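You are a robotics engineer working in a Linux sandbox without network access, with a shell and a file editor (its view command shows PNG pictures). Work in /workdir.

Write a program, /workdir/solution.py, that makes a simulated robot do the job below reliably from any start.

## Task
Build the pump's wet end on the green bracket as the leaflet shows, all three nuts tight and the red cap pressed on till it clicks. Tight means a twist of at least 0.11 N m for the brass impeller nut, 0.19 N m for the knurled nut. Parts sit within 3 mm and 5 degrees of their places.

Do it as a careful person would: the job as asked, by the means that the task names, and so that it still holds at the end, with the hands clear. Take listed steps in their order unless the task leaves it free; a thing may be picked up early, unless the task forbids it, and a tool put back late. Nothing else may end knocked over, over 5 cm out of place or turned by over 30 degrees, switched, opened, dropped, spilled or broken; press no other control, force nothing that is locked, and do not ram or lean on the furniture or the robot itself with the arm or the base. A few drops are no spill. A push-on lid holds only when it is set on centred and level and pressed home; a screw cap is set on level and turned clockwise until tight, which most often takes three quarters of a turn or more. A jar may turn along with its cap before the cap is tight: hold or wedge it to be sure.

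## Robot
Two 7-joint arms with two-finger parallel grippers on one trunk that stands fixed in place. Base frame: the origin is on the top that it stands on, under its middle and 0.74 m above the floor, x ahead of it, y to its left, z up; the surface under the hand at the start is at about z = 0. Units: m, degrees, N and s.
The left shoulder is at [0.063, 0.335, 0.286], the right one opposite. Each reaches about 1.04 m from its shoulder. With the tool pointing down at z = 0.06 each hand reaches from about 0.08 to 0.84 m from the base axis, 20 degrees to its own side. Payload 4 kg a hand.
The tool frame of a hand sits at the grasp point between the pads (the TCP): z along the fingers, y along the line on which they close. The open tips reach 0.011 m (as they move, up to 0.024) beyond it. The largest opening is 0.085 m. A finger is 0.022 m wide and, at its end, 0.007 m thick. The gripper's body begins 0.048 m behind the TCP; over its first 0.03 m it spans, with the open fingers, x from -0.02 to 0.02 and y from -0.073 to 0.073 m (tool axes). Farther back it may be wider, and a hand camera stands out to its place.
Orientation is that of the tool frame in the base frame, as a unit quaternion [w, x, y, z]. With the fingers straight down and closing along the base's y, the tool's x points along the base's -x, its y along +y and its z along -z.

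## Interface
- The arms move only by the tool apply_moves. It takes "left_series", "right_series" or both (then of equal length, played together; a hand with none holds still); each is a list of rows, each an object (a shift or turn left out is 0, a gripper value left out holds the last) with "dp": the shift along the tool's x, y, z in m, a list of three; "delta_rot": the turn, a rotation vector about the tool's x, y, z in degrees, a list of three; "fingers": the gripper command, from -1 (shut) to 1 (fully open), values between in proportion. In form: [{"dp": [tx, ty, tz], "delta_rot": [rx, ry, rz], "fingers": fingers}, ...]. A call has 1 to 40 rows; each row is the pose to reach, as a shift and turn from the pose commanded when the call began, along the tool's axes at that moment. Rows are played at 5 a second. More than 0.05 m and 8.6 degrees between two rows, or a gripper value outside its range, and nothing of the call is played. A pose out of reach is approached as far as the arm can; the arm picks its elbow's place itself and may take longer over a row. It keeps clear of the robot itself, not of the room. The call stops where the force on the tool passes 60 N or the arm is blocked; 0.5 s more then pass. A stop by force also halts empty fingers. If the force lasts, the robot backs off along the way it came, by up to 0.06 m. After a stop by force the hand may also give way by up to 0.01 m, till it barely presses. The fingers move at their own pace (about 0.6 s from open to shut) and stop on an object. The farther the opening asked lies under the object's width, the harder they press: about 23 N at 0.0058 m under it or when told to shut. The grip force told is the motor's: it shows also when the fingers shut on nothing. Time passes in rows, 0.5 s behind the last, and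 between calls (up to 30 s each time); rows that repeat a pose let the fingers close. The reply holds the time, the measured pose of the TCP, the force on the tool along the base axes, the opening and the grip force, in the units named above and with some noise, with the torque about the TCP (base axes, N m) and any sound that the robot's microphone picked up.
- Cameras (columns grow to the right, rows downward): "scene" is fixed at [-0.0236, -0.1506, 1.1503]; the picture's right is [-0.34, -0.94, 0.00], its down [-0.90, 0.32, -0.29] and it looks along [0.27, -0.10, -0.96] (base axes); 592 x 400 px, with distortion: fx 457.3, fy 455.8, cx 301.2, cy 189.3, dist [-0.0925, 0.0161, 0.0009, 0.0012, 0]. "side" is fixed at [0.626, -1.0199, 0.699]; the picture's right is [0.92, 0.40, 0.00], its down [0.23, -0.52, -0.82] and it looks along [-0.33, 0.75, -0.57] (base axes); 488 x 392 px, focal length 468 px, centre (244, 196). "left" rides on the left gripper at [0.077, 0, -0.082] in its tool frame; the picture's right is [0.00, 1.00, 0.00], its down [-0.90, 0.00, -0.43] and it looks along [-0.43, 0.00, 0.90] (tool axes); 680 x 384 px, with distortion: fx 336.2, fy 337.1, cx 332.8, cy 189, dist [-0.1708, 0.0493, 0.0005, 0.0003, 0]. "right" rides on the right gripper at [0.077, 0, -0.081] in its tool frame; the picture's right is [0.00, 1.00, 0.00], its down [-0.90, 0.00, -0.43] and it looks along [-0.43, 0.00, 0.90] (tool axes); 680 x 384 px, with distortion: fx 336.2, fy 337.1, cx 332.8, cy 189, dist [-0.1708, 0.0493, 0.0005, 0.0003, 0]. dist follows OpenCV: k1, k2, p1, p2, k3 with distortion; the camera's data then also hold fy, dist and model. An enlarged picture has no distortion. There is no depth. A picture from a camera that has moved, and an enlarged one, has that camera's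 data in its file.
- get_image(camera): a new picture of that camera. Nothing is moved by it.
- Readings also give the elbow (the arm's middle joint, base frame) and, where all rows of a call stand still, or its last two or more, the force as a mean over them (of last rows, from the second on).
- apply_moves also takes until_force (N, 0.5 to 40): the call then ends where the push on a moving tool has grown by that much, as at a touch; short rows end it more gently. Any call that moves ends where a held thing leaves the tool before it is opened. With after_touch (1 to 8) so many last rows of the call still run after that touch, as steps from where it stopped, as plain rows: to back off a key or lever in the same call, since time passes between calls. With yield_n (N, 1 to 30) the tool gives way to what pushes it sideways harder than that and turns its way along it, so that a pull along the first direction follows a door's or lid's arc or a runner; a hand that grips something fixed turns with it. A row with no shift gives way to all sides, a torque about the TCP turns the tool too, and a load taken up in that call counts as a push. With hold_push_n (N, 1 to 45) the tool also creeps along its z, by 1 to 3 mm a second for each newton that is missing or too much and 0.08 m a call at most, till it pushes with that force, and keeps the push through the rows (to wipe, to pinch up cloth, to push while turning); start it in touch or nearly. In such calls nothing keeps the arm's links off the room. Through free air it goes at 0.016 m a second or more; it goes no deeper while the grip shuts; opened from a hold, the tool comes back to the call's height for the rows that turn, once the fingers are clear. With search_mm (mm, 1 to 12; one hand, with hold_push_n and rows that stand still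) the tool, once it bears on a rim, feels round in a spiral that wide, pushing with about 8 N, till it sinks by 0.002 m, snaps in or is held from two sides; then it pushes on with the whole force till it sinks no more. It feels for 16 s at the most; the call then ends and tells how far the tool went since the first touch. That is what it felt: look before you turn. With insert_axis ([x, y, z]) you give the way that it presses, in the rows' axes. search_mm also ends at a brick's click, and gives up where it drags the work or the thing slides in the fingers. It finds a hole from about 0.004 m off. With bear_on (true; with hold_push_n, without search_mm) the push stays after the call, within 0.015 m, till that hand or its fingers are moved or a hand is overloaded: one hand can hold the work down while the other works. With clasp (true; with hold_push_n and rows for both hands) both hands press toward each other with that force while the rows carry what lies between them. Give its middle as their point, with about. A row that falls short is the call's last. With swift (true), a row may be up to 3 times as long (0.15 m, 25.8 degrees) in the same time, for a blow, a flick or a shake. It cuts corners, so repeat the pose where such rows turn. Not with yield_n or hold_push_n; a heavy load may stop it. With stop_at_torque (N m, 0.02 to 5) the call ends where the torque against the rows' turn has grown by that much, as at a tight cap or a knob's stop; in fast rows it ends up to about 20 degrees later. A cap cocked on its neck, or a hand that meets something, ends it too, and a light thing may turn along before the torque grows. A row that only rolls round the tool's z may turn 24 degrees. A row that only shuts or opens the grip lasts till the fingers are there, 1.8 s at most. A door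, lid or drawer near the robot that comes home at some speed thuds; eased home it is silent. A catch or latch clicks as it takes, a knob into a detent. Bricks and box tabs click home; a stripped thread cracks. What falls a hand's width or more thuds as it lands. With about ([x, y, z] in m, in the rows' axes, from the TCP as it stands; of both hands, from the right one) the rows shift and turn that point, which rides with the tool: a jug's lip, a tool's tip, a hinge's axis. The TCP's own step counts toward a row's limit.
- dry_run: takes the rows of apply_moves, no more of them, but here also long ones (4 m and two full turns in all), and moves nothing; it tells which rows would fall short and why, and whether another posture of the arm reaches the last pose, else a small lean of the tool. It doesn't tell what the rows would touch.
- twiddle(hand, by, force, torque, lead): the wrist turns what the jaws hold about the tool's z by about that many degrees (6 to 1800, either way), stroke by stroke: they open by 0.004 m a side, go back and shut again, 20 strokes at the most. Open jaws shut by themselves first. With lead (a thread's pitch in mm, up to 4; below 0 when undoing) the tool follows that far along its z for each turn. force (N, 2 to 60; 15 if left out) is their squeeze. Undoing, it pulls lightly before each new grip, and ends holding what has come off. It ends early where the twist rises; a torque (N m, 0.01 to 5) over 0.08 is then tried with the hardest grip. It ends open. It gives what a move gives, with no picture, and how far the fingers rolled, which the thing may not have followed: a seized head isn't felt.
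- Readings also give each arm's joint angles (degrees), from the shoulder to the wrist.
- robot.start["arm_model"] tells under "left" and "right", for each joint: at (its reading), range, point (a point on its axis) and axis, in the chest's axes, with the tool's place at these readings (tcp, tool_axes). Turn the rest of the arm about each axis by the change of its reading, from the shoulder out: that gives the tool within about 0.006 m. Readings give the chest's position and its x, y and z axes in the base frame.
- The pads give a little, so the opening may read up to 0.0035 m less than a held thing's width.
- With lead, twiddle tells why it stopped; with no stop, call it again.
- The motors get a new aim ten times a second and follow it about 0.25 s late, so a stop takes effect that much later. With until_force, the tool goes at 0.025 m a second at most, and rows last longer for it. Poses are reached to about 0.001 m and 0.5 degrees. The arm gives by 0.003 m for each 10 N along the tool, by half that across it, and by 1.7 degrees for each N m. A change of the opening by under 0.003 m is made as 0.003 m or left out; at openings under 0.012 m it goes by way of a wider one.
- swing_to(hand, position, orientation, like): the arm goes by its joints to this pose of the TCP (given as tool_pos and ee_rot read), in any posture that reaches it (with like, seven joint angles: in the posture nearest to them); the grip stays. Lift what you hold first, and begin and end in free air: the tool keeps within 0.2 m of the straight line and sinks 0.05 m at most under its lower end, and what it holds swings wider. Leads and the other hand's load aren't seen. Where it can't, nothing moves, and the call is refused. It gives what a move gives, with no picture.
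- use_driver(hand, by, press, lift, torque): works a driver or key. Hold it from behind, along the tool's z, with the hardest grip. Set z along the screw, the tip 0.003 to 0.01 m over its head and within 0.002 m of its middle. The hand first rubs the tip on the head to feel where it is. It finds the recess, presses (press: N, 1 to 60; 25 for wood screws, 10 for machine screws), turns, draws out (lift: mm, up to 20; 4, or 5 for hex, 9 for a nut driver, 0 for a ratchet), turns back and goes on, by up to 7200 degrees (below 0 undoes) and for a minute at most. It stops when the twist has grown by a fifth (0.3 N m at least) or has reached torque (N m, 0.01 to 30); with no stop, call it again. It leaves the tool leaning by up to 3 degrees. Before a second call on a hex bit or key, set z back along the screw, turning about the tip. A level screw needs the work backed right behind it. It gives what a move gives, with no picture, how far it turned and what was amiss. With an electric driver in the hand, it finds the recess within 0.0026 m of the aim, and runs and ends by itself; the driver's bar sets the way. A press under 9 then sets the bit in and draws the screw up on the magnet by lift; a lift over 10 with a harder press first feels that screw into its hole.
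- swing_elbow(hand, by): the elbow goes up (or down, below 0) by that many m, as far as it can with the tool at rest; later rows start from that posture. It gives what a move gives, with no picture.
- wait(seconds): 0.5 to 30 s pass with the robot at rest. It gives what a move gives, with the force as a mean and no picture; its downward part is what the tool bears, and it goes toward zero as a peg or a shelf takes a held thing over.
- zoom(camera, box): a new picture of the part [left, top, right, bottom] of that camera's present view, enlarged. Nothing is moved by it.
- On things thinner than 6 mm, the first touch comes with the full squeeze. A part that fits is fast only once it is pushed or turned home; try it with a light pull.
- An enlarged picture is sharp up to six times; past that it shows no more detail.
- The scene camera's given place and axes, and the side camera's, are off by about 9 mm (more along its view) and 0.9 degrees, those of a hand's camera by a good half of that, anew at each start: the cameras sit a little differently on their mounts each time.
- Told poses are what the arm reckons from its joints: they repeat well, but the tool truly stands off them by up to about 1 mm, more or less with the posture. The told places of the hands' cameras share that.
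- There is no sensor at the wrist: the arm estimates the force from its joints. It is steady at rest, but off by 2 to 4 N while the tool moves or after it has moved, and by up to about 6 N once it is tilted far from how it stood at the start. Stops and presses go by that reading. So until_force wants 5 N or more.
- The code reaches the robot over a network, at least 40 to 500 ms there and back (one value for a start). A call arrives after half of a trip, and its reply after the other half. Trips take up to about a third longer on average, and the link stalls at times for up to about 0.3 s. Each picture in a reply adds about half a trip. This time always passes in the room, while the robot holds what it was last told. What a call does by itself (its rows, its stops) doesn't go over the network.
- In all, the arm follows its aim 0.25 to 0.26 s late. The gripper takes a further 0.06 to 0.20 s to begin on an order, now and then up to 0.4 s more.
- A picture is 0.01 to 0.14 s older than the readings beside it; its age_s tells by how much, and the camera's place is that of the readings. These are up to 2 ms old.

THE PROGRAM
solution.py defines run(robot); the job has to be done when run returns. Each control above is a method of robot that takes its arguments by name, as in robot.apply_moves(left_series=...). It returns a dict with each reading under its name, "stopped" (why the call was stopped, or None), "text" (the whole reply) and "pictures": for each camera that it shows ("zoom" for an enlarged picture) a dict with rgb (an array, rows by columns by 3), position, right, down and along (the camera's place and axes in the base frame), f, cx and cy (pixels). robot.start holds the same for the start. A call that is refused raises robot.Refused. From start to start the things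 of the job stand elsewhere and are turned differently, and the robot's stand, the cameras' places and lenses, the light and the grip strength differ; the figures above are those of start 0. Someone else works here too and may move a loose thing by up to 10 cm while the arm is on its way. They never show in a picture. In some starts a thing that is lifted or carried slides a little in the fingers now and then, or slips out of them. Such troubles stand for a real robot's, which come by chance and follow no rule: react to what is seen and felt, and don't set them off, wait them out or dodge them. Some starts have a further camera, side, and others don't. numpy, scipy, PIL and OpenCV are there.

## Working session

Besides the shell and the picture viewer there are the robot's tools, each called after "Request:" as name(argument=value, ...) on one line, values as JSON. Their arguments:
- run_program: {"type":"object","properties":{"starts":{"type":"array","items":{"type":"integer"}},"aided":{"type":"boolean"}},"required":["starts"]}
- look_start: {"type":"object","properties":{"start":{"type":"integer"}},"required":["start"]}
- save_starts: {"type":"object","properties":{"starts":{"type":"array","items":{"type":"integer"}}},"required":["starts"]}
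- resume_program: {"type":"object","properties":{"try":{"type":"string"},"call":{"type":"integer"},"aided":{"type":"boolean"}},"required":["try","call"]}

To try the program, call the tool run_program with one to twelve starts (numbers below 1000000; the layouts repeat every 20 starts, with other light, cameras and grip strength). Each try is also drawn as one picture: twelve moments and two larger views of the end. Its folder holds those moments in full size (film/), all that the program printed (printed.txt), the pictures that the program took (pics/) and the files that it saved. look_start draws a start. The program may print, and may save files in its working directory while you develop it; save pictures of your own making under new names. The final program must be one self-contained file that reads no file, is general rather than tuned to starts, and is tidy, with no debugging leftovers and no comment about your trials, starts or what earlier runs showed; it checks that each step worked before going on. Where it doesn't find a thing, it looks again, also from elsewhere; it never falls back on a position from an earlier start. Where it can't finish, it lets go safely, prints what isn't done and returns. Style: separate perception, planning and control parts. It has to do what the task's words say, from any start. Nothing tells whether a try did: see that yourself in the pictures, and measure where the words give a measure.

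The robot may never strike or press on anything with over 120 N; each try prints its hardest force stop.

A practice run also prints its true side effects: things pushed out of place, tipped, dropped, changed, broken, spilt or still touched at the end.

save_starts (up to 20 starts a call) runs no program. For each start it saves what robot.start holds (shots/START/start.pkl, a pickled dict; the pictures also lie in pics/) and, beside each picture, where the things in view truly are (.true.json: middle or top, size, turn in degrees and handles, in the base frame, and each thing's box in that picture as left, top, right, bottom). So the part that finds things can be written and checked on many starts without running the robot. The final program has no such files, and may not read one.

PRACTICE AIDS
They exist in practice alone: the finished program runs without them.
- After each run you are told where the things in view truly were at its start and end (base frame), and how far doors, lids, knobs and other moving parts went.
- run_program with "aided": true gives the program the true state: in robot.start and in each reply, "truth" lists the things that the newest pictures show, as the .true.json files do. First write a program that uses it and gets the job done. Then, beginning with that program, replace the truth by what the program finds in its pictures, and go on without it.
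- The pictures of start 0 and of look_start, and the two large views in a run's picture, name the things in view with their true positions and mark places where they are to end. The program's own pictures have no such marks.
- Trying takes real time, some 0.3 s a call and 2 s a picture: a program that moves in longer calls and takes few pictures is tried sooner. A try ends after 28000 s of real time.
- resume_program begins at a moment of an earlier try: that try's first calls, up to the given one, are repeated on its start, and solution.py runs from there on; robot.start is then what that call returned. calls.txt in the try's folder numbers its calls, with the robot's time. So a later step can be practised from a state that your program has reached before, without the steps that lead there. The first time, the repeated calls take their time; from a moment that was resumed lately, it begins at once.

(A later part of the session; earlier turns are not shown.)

```bash
cd /workdir && wc -l src/*.py && cat src/a_*.py src/b_*.py
```

```text
   211 src/a_geometry.py
   268 src/b_catalogue.py
   203 src/c_vision.py
   321 src/d_finding.py
   478 src/e_planning.py
   242 src/f_hands.py
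   257 src/g_crew.py
   414 src/h_job.py
  2394 total
"""Builds the pump's wet end on the green bracket, in the order that the leaflet gives.

The file has five parts: geometry, the catalogue of parts, perception, planning and control.
Lengths are in metres and angles in degrees, unless a name or a comment says otherwise.
"""
from contextlib import suppress
from dataclasses import dataclass, replace
from functools import lru_cache, partial
from itertools import chain, combinations, islice, product, takewhile

import cv2
import numpy as np
from scipy.optimize import least_squares
from scipy.spatial.distance import cdist
from scipy.spatial.transform import Rotation

MM = 0.001
UP = np.array([0.0, 0.0, 1.0])
SIDES = ("left", "right")


# ======================================================================================
# Geometry
# ======================================================================================

def wrap(angle, period=360.0):
    """The equivalent angle that is nearest to zero."""
    return (angle + period / 2) % period - period / 2


def heading(vector):
    return float(np.degrees(np.arctan2(vector[1], vector[0])))


def direction(angle):
    return np.array([np.cos(np.radians(angle)), np.sin(np.radians(angle)), 0.0])


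def turn(rotvec):
    """The matrix of a rotation vector in degrees."""
    return cv2.Rodrigues(np.radians(np.asarray(rotvec, float)))[0]


def rotvec_of(matrix):
    return Rotation.from_matrix(matrix).as_rotvec(degrees=True)


def nearest_rotation(matrix):
    u, _, vt = np.linalg.svd(np.asarray(matrix, float))
    return u @ vt


def length(vector):
    return float(np.linalg.norm(vector))


class Pose:
    """A frame: its origin p and its axes, the columns of R."""

    def __init__(self, p=(0.0, 0.0, 0.0), R=np.eye(3)):
        self.p, self.R = np.array(p, float), np.array(R, float)

    @staticmethod
    def upright(p, yaw=0.0):
        return Pose(p, turn(UP * yaw))

    @staticmethod
    def tool(p, yaw, lean=0.0):
        """A tool that points down, its camera behind it as seen along yaw, leaning about its closing line."""
        return Pose(p, turn(UP * yaw) @ turn([0, 180 + lean, 0]))

    def __matmul__(self, other):
        return Pose(self.p + self.R @ other.p, self.R @ other.R)

    def inverse(self):
        return Pose(-self.R.T @ self.p, self.R.T)

    def out(self, points):
        """Points of this frame, given in its parent."""
        return np.asarray(points, float) @ self.R.T + self.p

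    def into(self, points):
        """Points of the parent, given in this frame."""
        return (np.asarray(points, float) - self.p) @ self.R

    def shifted(self, by):
        return Pose(self.p + by, self.R)

    def at_height(self, z):
        return Pose([self.p[0], self.p[1], z], self.R)

    def nudged(self, step):
        """Moved by three shifts (mm) and three turns (degrees) along its own axes."""
        return self @ Pose(np.asarray(step[:3]) * MM, turn(step[3:6]))

    @property
    def yaw(self):
        return heading(self.R[:, 1]) - 90.0

    @property
    def tilt(self):
        return float(np.degrees(np.arccos(np.clip(self.R[2, 2], -1, 1))))


def box_points(low, high, spacing=np.inf):
    """A grid of points that fills a box; only its corners if no spacing is given."""
    axes = [np.linspace(a, b, max(2, int(np.ceil(abs(b - a) / spacing)) + 1)) for a, b in zip(low, high)]
    return np.stack(np.meshgrid(*axes), -1).reshape(-1, 3)


def box_gaps(points, low, high):
    """About how far each point is outside a box."""
    return np.maximum(low - points, points - high).max(1)


def ring_points(radius, height, count=24):
    return np.array([direction(360 * i / count) * radius + UP * height for i in range(count)])


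class Shape:
    """The edges that a thing shows to a camera and the upright tubes that make its body (given in mm)."""

    def __init__(self):
        self.points, self.tangents = np.zeros((0, 3)), np.zeros((0, 3))
        self.flanks, self.tubes = [], []

    def _add(self, points, tangents):
        self.points = np.vstack([self.points, points * MM])
        self.tangents = np.vstack([self.tangents, tangents])
        return self

    def arc(self, r, z, start, end, at=(0, 0)):
        count = int(np.clip(r * 4, 24, 72) * (end - start) / 360)
        a = np.radians(start + (np.arange(count) + 0.5) * (end - start) / count)
        return self._add(np.c_[at[0] + r * np.cos(a), at[1] + r * np.sin(a), np.full(count, z)],
                         np.c_[-np.sin(a), np.cos(a), np.zeros(count)])

    def circle(self, r, z, at=(0, 0)):
        return self.arc(r, z, 0, 360, at)

    def line(self, a, b, count):
        a, b = np.array(a, float), np.array(b, float)
        share = (np.arange(count)[:, None] + 1) / (count + 1)
        return self._add(a + share * (b - a), np.tile((b - a) / length(b - a), (count, 1)))

    def hexagon(self, across_flats, z, count=6):
        """A regular hexagon with a corner on the x axis."""
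        corners = [direction(60 * i) * across_flats / np.sqrt(3) + UP * z for i in range(7)]
        for a, b in zip(corners, corners[1:]):
            self.line(a, b, count)
        return self

    def flank(self, r, z0, z1, count, at=(0, 0)):
        """The two outlines of an upright cylinder."""
        self.flanks.append((np.array(at) * MM, r * MM, np.linspace(z0, z1, count) * MM))
        return self

    def drum(self, r, z0, z1):
        return self.circle(r, z0).circle(r, z1).flank(r, z0 + 1, z1 - 1, int(z1 - z0))

    def tube(self, inner, outer, z0, z1, at=(0, 0)):
        self.tubes.append(np.array([*at, inner, outer, z0, z1]) * MM)
        return self

    def among(self, others):
        """The same edges, hidden also by other shapes, each given with its upright pose in this one's frame."""
        shape = Shape()
        shape.points, shape.tangents, shape.flanks = self.points, self.tangents, self.flanks
        shape.tubes = self.tubes + [np.r_[pose.out([*tube[:2], 0])[:2], tube[2:4], tube[4:] + pose.p[2]]
                                    for other, pose in others for tube in other.tubes]
        return shape

    def hides(self, points, eye, margin=0.3 * MM):
        """Whether the body stands between each point and the eye."""
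        ray = eye - points
        rise = np.where(np.abs(ray[:, 2]) < 1e-9, 1e-9, ray[:, 2])
        flat = ray[:, :2]
        hidden = np.zeros(len(points), bool)
        for x, y, inner, outer, z0, z1 in self.tubes:
            span = np.clip([(z0 + margin - points[:, 2]) / rise, (z1 - margin - points[:, 2]) / rise], 0, 1)
            first, last = span.min(0), span.max(0)
            start = points[:, :2] - [x, y]
            closest = np.clip(-(start * flat).sum(1) / ((flat ** 2).sum(1) + 1e-12), first, last)
            near, at_first, at_last = (np.linalg.norm(start + flat * t[:, None], axis=1) for t in (closest, first, last))
            in_wall = np.maximum(at_first, at_last) > inner + margin if inner else True
            hidden |= (last > first) & (near < outer - margin) & in_wall
        return hidden

    def edges_seen_from(self, eye):
        points, tangents = [self.points], [self.tangents]
        for at, r, heights in self.flanks:
            toward = eye[:2] - at
            spread = np.degrees(np.arccos(min(1.0, r / max(length(toward), 1e-9))))
            for angle in (heading(toward) - spread, heading(toward) + spread):
                points.append(np.r_[at, 0] + direction(angle) * r + heights[:, None] * UP)
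                tangents.append(np.tile(UP, (len(heights), 1)))
        points, tangents = np.vstack(points), np.vstack(tangents)
        seen = ~self.hides(points, eye)
        return points[seen], tangents[seen]


class TippedShape:
    """A shape that lies in an attitude of its own within an upright frame; an upright tube round it stands for its body."""

    def __init__(self, shape, attitude, radius, height):
        self.shape, self.attitude, self.points = shape, attitude, attitude.out(shape.points)
        self.tubes = [np.array([0, 0, 0, radius, 0, height])]

    def edges_seen_from(self, eye):
        points, tangents = self.shape.edges_seen_from(self.attitude.into(eye))
        return self.attitude.out(points), tangents @ self.attitude.R.T
# ======================================================================================
# Catalogue: the parts, the bracket and the gripper
# ======================================================================================

@dataclass(frozen=True, eq=False)
class Kind:
    """A kind of part. Its frame stands under its middle, at its foot."""
    name: str
    shape: Shape
    rings: tuple         # (radius, height) of the circles that give it away from afar
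    face: tuple          # (radius, height) of a ring on its top that shows its colour
    colour: str
    radius: float
    height: float
    grip_width: float
    grip_level: float    # how far above its foot the finger tips end
    period: float = 0.0  # the turn after which it fits again; 0 if it is round
    mark: Shape = None   # edges that tell it from what looks like it
    mark_worth: float = 0.25  # how much it adds to the score if the mark shows
    dark_foot: bool = False  # whether it stands on a ring of black rubber
    faint: bool = False  # whether it may hardly stand out from the bench
    flats: bool = False  # whether it is taken across the flats of a hexagon
    lean: float = 0.0    # how far a hand has to lean to bring it down past the tip of the shaft
    attitude: Pose = Pose()  # the pose of the part itself in this frame
    waist: float = 0.0   # the point of the part's own axis under which this frame stands

    @property
    def part(self):
        """The kind that it is when it stands upright."""
        return self

    @property
    def lies(self):
        """Whether it lies on its side."""
        return 45 < self.attitude.tilt < 170

    @property
    def pillars(self):
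        """Its body as upright cylinders: x, y, radius and top."""
        return [(x, y, outer, top) for x, y, _, outer, _, top in self.shape.tubes]

    @property
    def drums(self):
        """For each tube of its body, points round its two ends."""
        return [np.vstack([ring_points(outer, z, 12) for z in ends]) + [x, y, 0] for x, y, _, outer, *ends in self.shape.tubes]

    @property
    def hull(self):
        """Points all round its body."""
        return np.vstack(self.drums)


@dataclass(frozen=True, eq=False)
class TippedKind(Kind):
    """A part that has fallen over. Unless it is upside down, its top points along the frame's x."""
    part: Kind = None


def tipped(kind, tilts, waist, width, edges, mark=None, spin=0.0):
    """The part at rest at each of the tilts, showing these edges. It is taken at a waist of this width (both in mm)."""
    for tilt in tilts:
        R = turn([0, tilt, 0]) @ turn(UP * spin)
        hull = (kind.hull - UP * waist * MM) @ R.T
        raised, radius, height = -hull[:, 2].min(), np.linalg.norm(hull[:, :2], axis=1).max(), np.ptp(hull[:, 2])
        attitude = Pose(UP * raised - R[:, 2] * waist * MM, R)
        shape, its_mark = (part and TippedShape(part.among([(kind.shape, Pose())]), attitude, radius, height) for part in (edges, mark))
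        lies = tilt < 180
        mark_worth = 0.06 if lies else kind.mark_worth if kind is DIFFUSER else 0.35
        yield TippedKind(kind.name, shape, (), (), kind.colour, radius, height, width * MM, max(1.5 * MM, raised - 9 * MM),
                         period=360 * lies, mark=its_mark, mark_worth=mark_worth,
                         faint=lies and kind in (CHAMBER, *NUTS), attitude=attitude, waist=waist * MM, part=kind)


def metres(*values):
    return tuple(np.array(values) * MM)


STUD_TOP = 130 * MM
SHAFT_TOP = 136 * MM
INLET_TOP = 156 * MM


def cover_shape():
    shape = Shape().circle(12.7, 54).circle(17, 53.4).circle(30, 13.5).tube(12.7, 17, 0, 54).tube(12.7, 30, 0, 13.5)
    for sign in (1, -1):
        ear = (52 * sign, 0)
        shape.circle(3.7, 16, ear).arc(11, 15.5, 90 - 90 * sign - 115, 90 - 90 * sign + 115, ear)
        shape.tube(3.7, 11, 6, 15.5, ear).tube(0, 9, 6, 14.5, (37 * sign, 0))
        for y in (9, -9):
            shape.line((30 * sign, y, 14.5), (45 * sign, y, 14.5), 6)
    return shape.flank(17, 20, 50, 6)


def casing_flank(shoulder, top):
    """The wall of a casing and the spigot on it."""
    return Shape().drum(30, 0, shoulder).circle(26, 0).circle(25.3, top).circle(22.6, top)


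def brass_nut_shape():
    shape = Shape().hexagon(16, 12).hexagon(16, 0).circle(7.4, 14).tube(0, 8, 0, 12).tube(0, 7.4, 12, 14)
    for i in range(6):
        corner = direction(60 * i) * 16 / np.sqrt(3)
        shape.line(corner, corner + UP * 12, 4)
    return shape


def brass_nut_flank():
    """The nut as it lies on a flat: the edges of its upper half, and its dome."""
    shape = Shape().circle(4, 0).tube(0, 8.6, 0, 12).arc(7, 14.3, 60, 240)
    corners = [direction(angle) * 16 / np.sqrt(3) for angle in (60, 120, 180, 240)]
    for a, b in zip(corners, corners[1:]):
        shape.line(a, b, 7).line(a + UP * 12, b + UP * 12, 7)
    for corner in corners:
        shape.line(corner, corner + UP * 12, 9)
    for side in (direction(60), direction(240)):
        shape.line(side * 7.6 + UP * 12, side * 7 + UP * 14.3, 3).line(side * 7 + UP * 14.3, side * 3.5 + UP * 16.5, 5)
    return shape.line(direction(60) * 3.5 + UP * 16.5, direction(240) * 3.5 + UP * 16.5, 5)


def knurled_nut_shape():
    """The flat lands of its 24 teeth, on the top face, under the chamfer and at the lower end."""
    shape = Shape().tube(0, 11.6, 5, 17).tube(0, 12.3, 5, 16).tube(0, 7.8, 0, 5)
    for r, z in ((11.6, 17), (12.45, 16), (12.45, 5)):
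        for tooth in range(0, 360, 15):
            shape.line(direction(tooth - 3.75) * r + UP * z, direction(tooth + 3.75) * r + UP * z, 2)
    return shape


def knurled_nut_flank():
    """The nut from its side, where the grooves between its teeth show best."""
    shape = Shape().drum(12.3, 5.5, 16.5).drum(7.9, 0, 5).circle(3.3, 0)
    for tooth in range(0, 360, 12):
        shape.line(direction(tooth) * 12.3 + UP * 5, direction(tooth) * 12.3 + UP * 17, 7)
    return shape


def bracket_shape():
    """The bracket on its plate. Its x axis runs through the studs, and the brass outlet points along its -y."""
    shape = Shape().circle(39.3, 33.8).circle(46.3, 12.4).circle(23, 36).circle(3, 136).circle(4, 134.3)
    shape.tube(0, 39.3, 12, 33.8).tube(0, 46.3, 9, 12.4).tube(0, 5.5, 34, 124).tube(0, 4, 124, 134.3)
    corners = [(89.3, 59.3, 9.4), (-89.3, 59.3, 9.4), (-89.3, -59.3, 9.4), (89.3, -59.3, 9.4)]
    for a, b in zip(corners, corners[1:] + corners[:1]):
        shape.line(a, b, 30)
    for stud in ((52, 0), (-52, 0)):
        shape.flank(3, 45, 126, 16, stud).circle(1.9, 130, stud).tube(0, 3, 30, 129, stud).tube(0, 12, 20, 32, stud)
    return shape.flank(4, 126, 134, 5).tube(0, 13, 10, 34, (0, -48))


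BRACKET = Kind("bracket", bracket_shape(), metres((39.3, 33.8), (24, 35)), metres(32, 34), "green", 108 * MM, SHAFT_TOP,
               0, 0, 360)
CERAMIC = Kind("ceramic seal ring",
               Shape().circle(6.5, 8.9).circle(13, 8.7).circle(13, 5).circle(13.1, 0).tube(6.4, 13, 0, 8.9),
               metres((6.5, 8.9), (13, 8.7)), metres(9.8, 9), "plain", 13 * MM, 9 * MM, 26 * MM, 1.5 * MM,
               mark=Shape().circle(6.5, 8.9), dark_foot=True)
SPRING = Kind("spring seal",
              Shape().circle(6.3, 16.5).circle(12, 16.4).circle(11.9, 0).tube(6.3, 11.9, 0, 16.5),
              metres((6.3, 16.5), (12, 16.4)), metres(9.3, 16.5), "plain", 12 * MM, 16.5 * MM, 24 * MM, 2 * MM,
              mark=Shape().circle(6.3, 16.5), dark_foot=True)
CHAMBER = Kind("seal chamber",
               Shape().circle(22.6, 26.8).circle(30, 23.7).circle(30, 0).circle(26, 24).flank(30, 3, 21, 5)
               .tube(26, 30, 0, 23.7).tube(22.6, 25.5, 17.5, 26.8),
               metres((22.6, 26.8), (30, 23.7)), metres(28, 24), "plain", 30 * MM, 27 * MM, 60 * MM, 7 * MM, lean=20)
IMPELLER = Kind("impeller",
                Shape().circle(9.5, 21.7).circle(21.9, 2).hexagon(10.6, 22).tube(5.3, 9.5, 0, 22).tube(5.3, 21.9, 0, 2),
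                metres((9.5, 21.7), (21.9, 2)), metres(7.8, 22), "plain", 22 * MM, 22 * MM, 18 * MM, 11.5 * MM, 60,
                mark=Shape().circle(9.5, 21.7).flank(9.5, 12, 20, 8), flats=True)
DIFFUSER = Kind("diffuser ring",
                Shape().circle(22.6, 24.7).circle(30, 21.9).circle(30, 0).circle(26, 22).circle(11.7, 15.9)
                .flank(30, 3, 19, 5).tube(26, 30, 0, 21.9).tube(22.6, 25.5, 12.5, 24.7),
                metres((30, 21.9), (11.7, 15.9)), metres(28, 22), "plain", 30 * MM, 25 * MM, 60 * MM, 14 * MM,
                mark=Shape().circle(11.7, 15.9).tube(22.6, 25, 0, 24.7))
BRASS_NUT = Kind("brass nut", brass_nut_shape(),
                 metres((7.4, 14), (8.6, 10)), metres(4.5, 15.5), "brass", 9.2 * MM, 16.5 * MM, 16 * MM, 2 * MM, 60,
                 flats=True)
COVER = Kind("inlet cover", cover_shape(),
             metres((12.7, 54), (30, 13.5)), metres(15, 54), "green", 63 * MM, 54 * MM, 34 * MM, 30 * MM, 180)
KNURLED_NUT = Kind("knurled nut", knurled_nut_shape(),
                   metres((11.8, 16.5), (12.2, 5)), metres(7, 17), "plain", 12.5 * MM, 17 * MM, 24.8 * MM, 4.5 * MM, 15,
                   faint=True)
CAP = Kind("red cap",
           Shape().circle(20.2, 14.3).circle(20.3, 0).flank(20.3, 2, 12, 4).tube(0, 20.2, 0, 14.3),
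           metres((20.2, 14.3),), metres(12, 15), "red", 20.5 * MM, 15 * MM, 40.5 * MM, 3 * MM)

PARTS = (CERAMIC, SPRING, CHAMBER, IMPELLER, DIFFUSER, BRASS_NUT, COVER, KNURLED_NUT, CAP)
NUTS = (BRASS_NUT, KNURLED_NUT)
CASINGS = (CHAMBER, DIFFUSER, COVER)  # these are not guided by the shaft, but drop over a low spigot
TIPPED = (*tipped(CERAMIC, (92, 180), 4.5, 26, Shape().drum(13, 0, 8.7).circle(13, 5).circle(6.5, 8.9).circle(6.6, 0)),
          *tipped(SPRING, (90, 180), 8, 24, Shape().drum(11.9, 0, 16.4).circle(11.9, 4).circle(6.3, 16.5).circle(6.3, 0)),
          *tipped(CHAMBER, (90, 180), 12, 60, casing_flank(23.7, 26.8).circle(22.6, 17.5)),
          *tipped(DIFFUSER, (90,), 11, 60, casing_flank(21.9, 24.7).circle(11.7, 15.9).circle(12.9, 12.5).tube(12, 26, 12.5, 15.9)),
          *tipped(DIFFUSER, (180,), 11, 60, Shape().drum(30, 0, 21.9).circle(26, 0).circle(12.9, 12.5), Shape().circle(12.9, 12.5)),
          *tipped(IMPELLER, (90, 133, 180), 2, 44, Shape().circle(21.9, 0).circle(5.7, 0).circle(9.5, 21.7).flank(9.5, 10, 21, 10)),
          *tipped(BRASS_NUT, (90,), 6, 18, brass_nut_flank(), spin=30),
          *tipped(COVER, (108,), 40, 34, cover_shape().circle(30, 0).circle(25.5, 0), spin=90),
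          *tipped(KNURLED_NUT, (90,), 10.5, 24.8, knurled_nut_flank(), Shape().drum(7.9, 0, 5)),
          *tipped(KNURLED_NUT, (180,), 10.5, 24.8, Shape().circle(12, 5).circle(7.8, 0).circle(3.3, 0), Shape().circle(7.8, 0).circle(3.3, 0)),
          *tipped(CAP, (90, 180), 7.5, 40.5, Shape().drum(20.3, 0, 14.5).circle(17.4, 0), Shape().circle(17.4, 0)))


@dataclass(frozen=True, eq=False)
class Step:
    """A step of the leaflet: a part, and its seat in the bracket's frame."""
    kind: Kind
    seat: Pose
    entry: float = SHAFT_TOP  # the height of the tip that the part goes over
    pitch: float = 0.0        # of a nut's thread, in mm
    torque: float = 0.0       # the twist from which a nut counts as tight, in N m
    lead_in: float = 0.0      # how far at least a nut drops over the tip before its thread takes


def seat_at(x, z, yaw=0.0):
    return Pose.upright([x * MM, 0, z * MM], yaw)


STEPS = (Step(CERAMIC, seat_at(0, 34)),
         Step(SPRING, seat_at(0, 43)),
         Step(CHAMBER, seat_at(0, 34)),
         Step(IMPELLER, seat_at(0, 59.5, 30)),
         Step(DIFFUSER, seat_at(0, 58)),
         Step(IMPELLER, seat_at(0, 81.5, 30)),
         Step(DIFFUSER, seat_at(0, 80)),
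         Step(IMPELLER, seat_at(0, 103.5, 30)),
         Step(BRASS_NUT, seat_at(0, 125), pitch=1.25, torque=0.11, lead_in=2.2 * MM),
         Step(COVER, seat_at(0, 102)),
         Step(KNURLED_NUT, seat_at(52, 118), STUD_TOP, pitch=1.0, torque=0.19, lead_in=4.2 * MM),
         Step(KNURLED_NUT, seat_at(-52, 118), STUD_TOP, pitch=1.0, torque=0.19, lead_in=4.2 * MM),
         Step(CAP, seat_at(0, 144), INLET_TOP))
COVER_NUTS = [step for step in STEPS if step.kind is KNURLED_NUT]

# The leaflet's frame stands under its middle, with x along its foot and y toward its back.
LEAFLET_SIZE = np.array([0.42, 0.193, 0.265])
LEAFLET_FOOT = np.array([0, -LEAFLET_SIZE[1] / 2, 0])
LEAFLET_RISE = np.array([0, 0.153, LEAFLET_SIZE[2]])  # from its foot to its top edge
# The wall with its sign rises right behind the leaflet, and cartons may line the wall on both sides, from this corner on.
CARTON_CORNER = np.array([0.37, -0.09, 0.125])
PLATE_TOP = 10 * MM
PLATE = np.array([[-0.09, -0.06, -PLATE_TOP], [0.09, 0.06, PLATE_TOP]])  # the bracket's, in its frame
PLATE_RIMS = [np.where(np.arange(3) == axis, end, PLATE) for end in PLATE for axis in (0, 1)]

# The robot's own foot, its flange and its slanting post, as upright cylinders (x, y, radius and top), and the plate over the foot.
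ROBOT_STAND = ((0, 0, 0.048, 0.11), (-0.09, 0, 0.04, 0.11), *((0.02 - 0.27 * top, 0, 0.028, top) for top in (0.18, 0.28, 0.38, 0.48, 0.6)))
STAND_PLATE = np.array([[-0.09, -0.026, 0.092], [0.075, 0.026, 0.112]])
FINGER_WIDTH = 22 * MM
WIDEST = 85 * MM
PALM_BEHIND_TCP = 48 * MM
HAND_BOXES = (((-0.02, -0.073, -0.078), (0.02, 0.073, -PALM_BEHIND_TCP)),  # the gripper's knuckles
              ((-0.038, -0.045, -0.15), (0.038, 0.045, -0.078)),           # its body
              ((0.038, -0.03, -0.125), (0.115, 0.03, -0.065)),             # the camera
              ((0.038, -0.055, -0.2), (0.1, 0.055, -0.125)),               # the housing over it
              ((-0.04, -0.04, -0.35), (0.04, 0.04, -0.15)))                # the wrist


def tip_reach(opening):
    """How far the finger tips stand beyond the TCP; they swing back as they open."""
    return float(np.interp(opening, metres(0, 12, 26, 42, 60, 72, 85), metres(24.2, 24.2, 23.7, 22.2, 18.9, 15.7, 11.2)))


def finger_boxes(opening):
    """The pads and their links, as boxes (low corner, high corner) in the tool frame."""
    tip, half, boxes = tip_reach(opening), opening / 2, []
    for x, y0, y1, z0, z1 in ((FINGER_WIDTH / 2, half, half + 8 * MM, tip - 38 * MM, tip),
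                              (8 * MM, half + 8 * MM, half + 14 * MM, tip - 38 * MM, tip - 6 * MM),
                              (14 * MM, half, half + 22 * MM, tip - 52 * MM, tip - 32 * MM),
                              (19 * MM, half, max(half + 30 * MM, 62 * MM), -PALM_BEHIND_TCP, tip - 44 * MM)):
        boxes += [((-x, sign * y0, z0), (x, sign * y1, z1)) for sign in (1, -1)]
    return boxes
```

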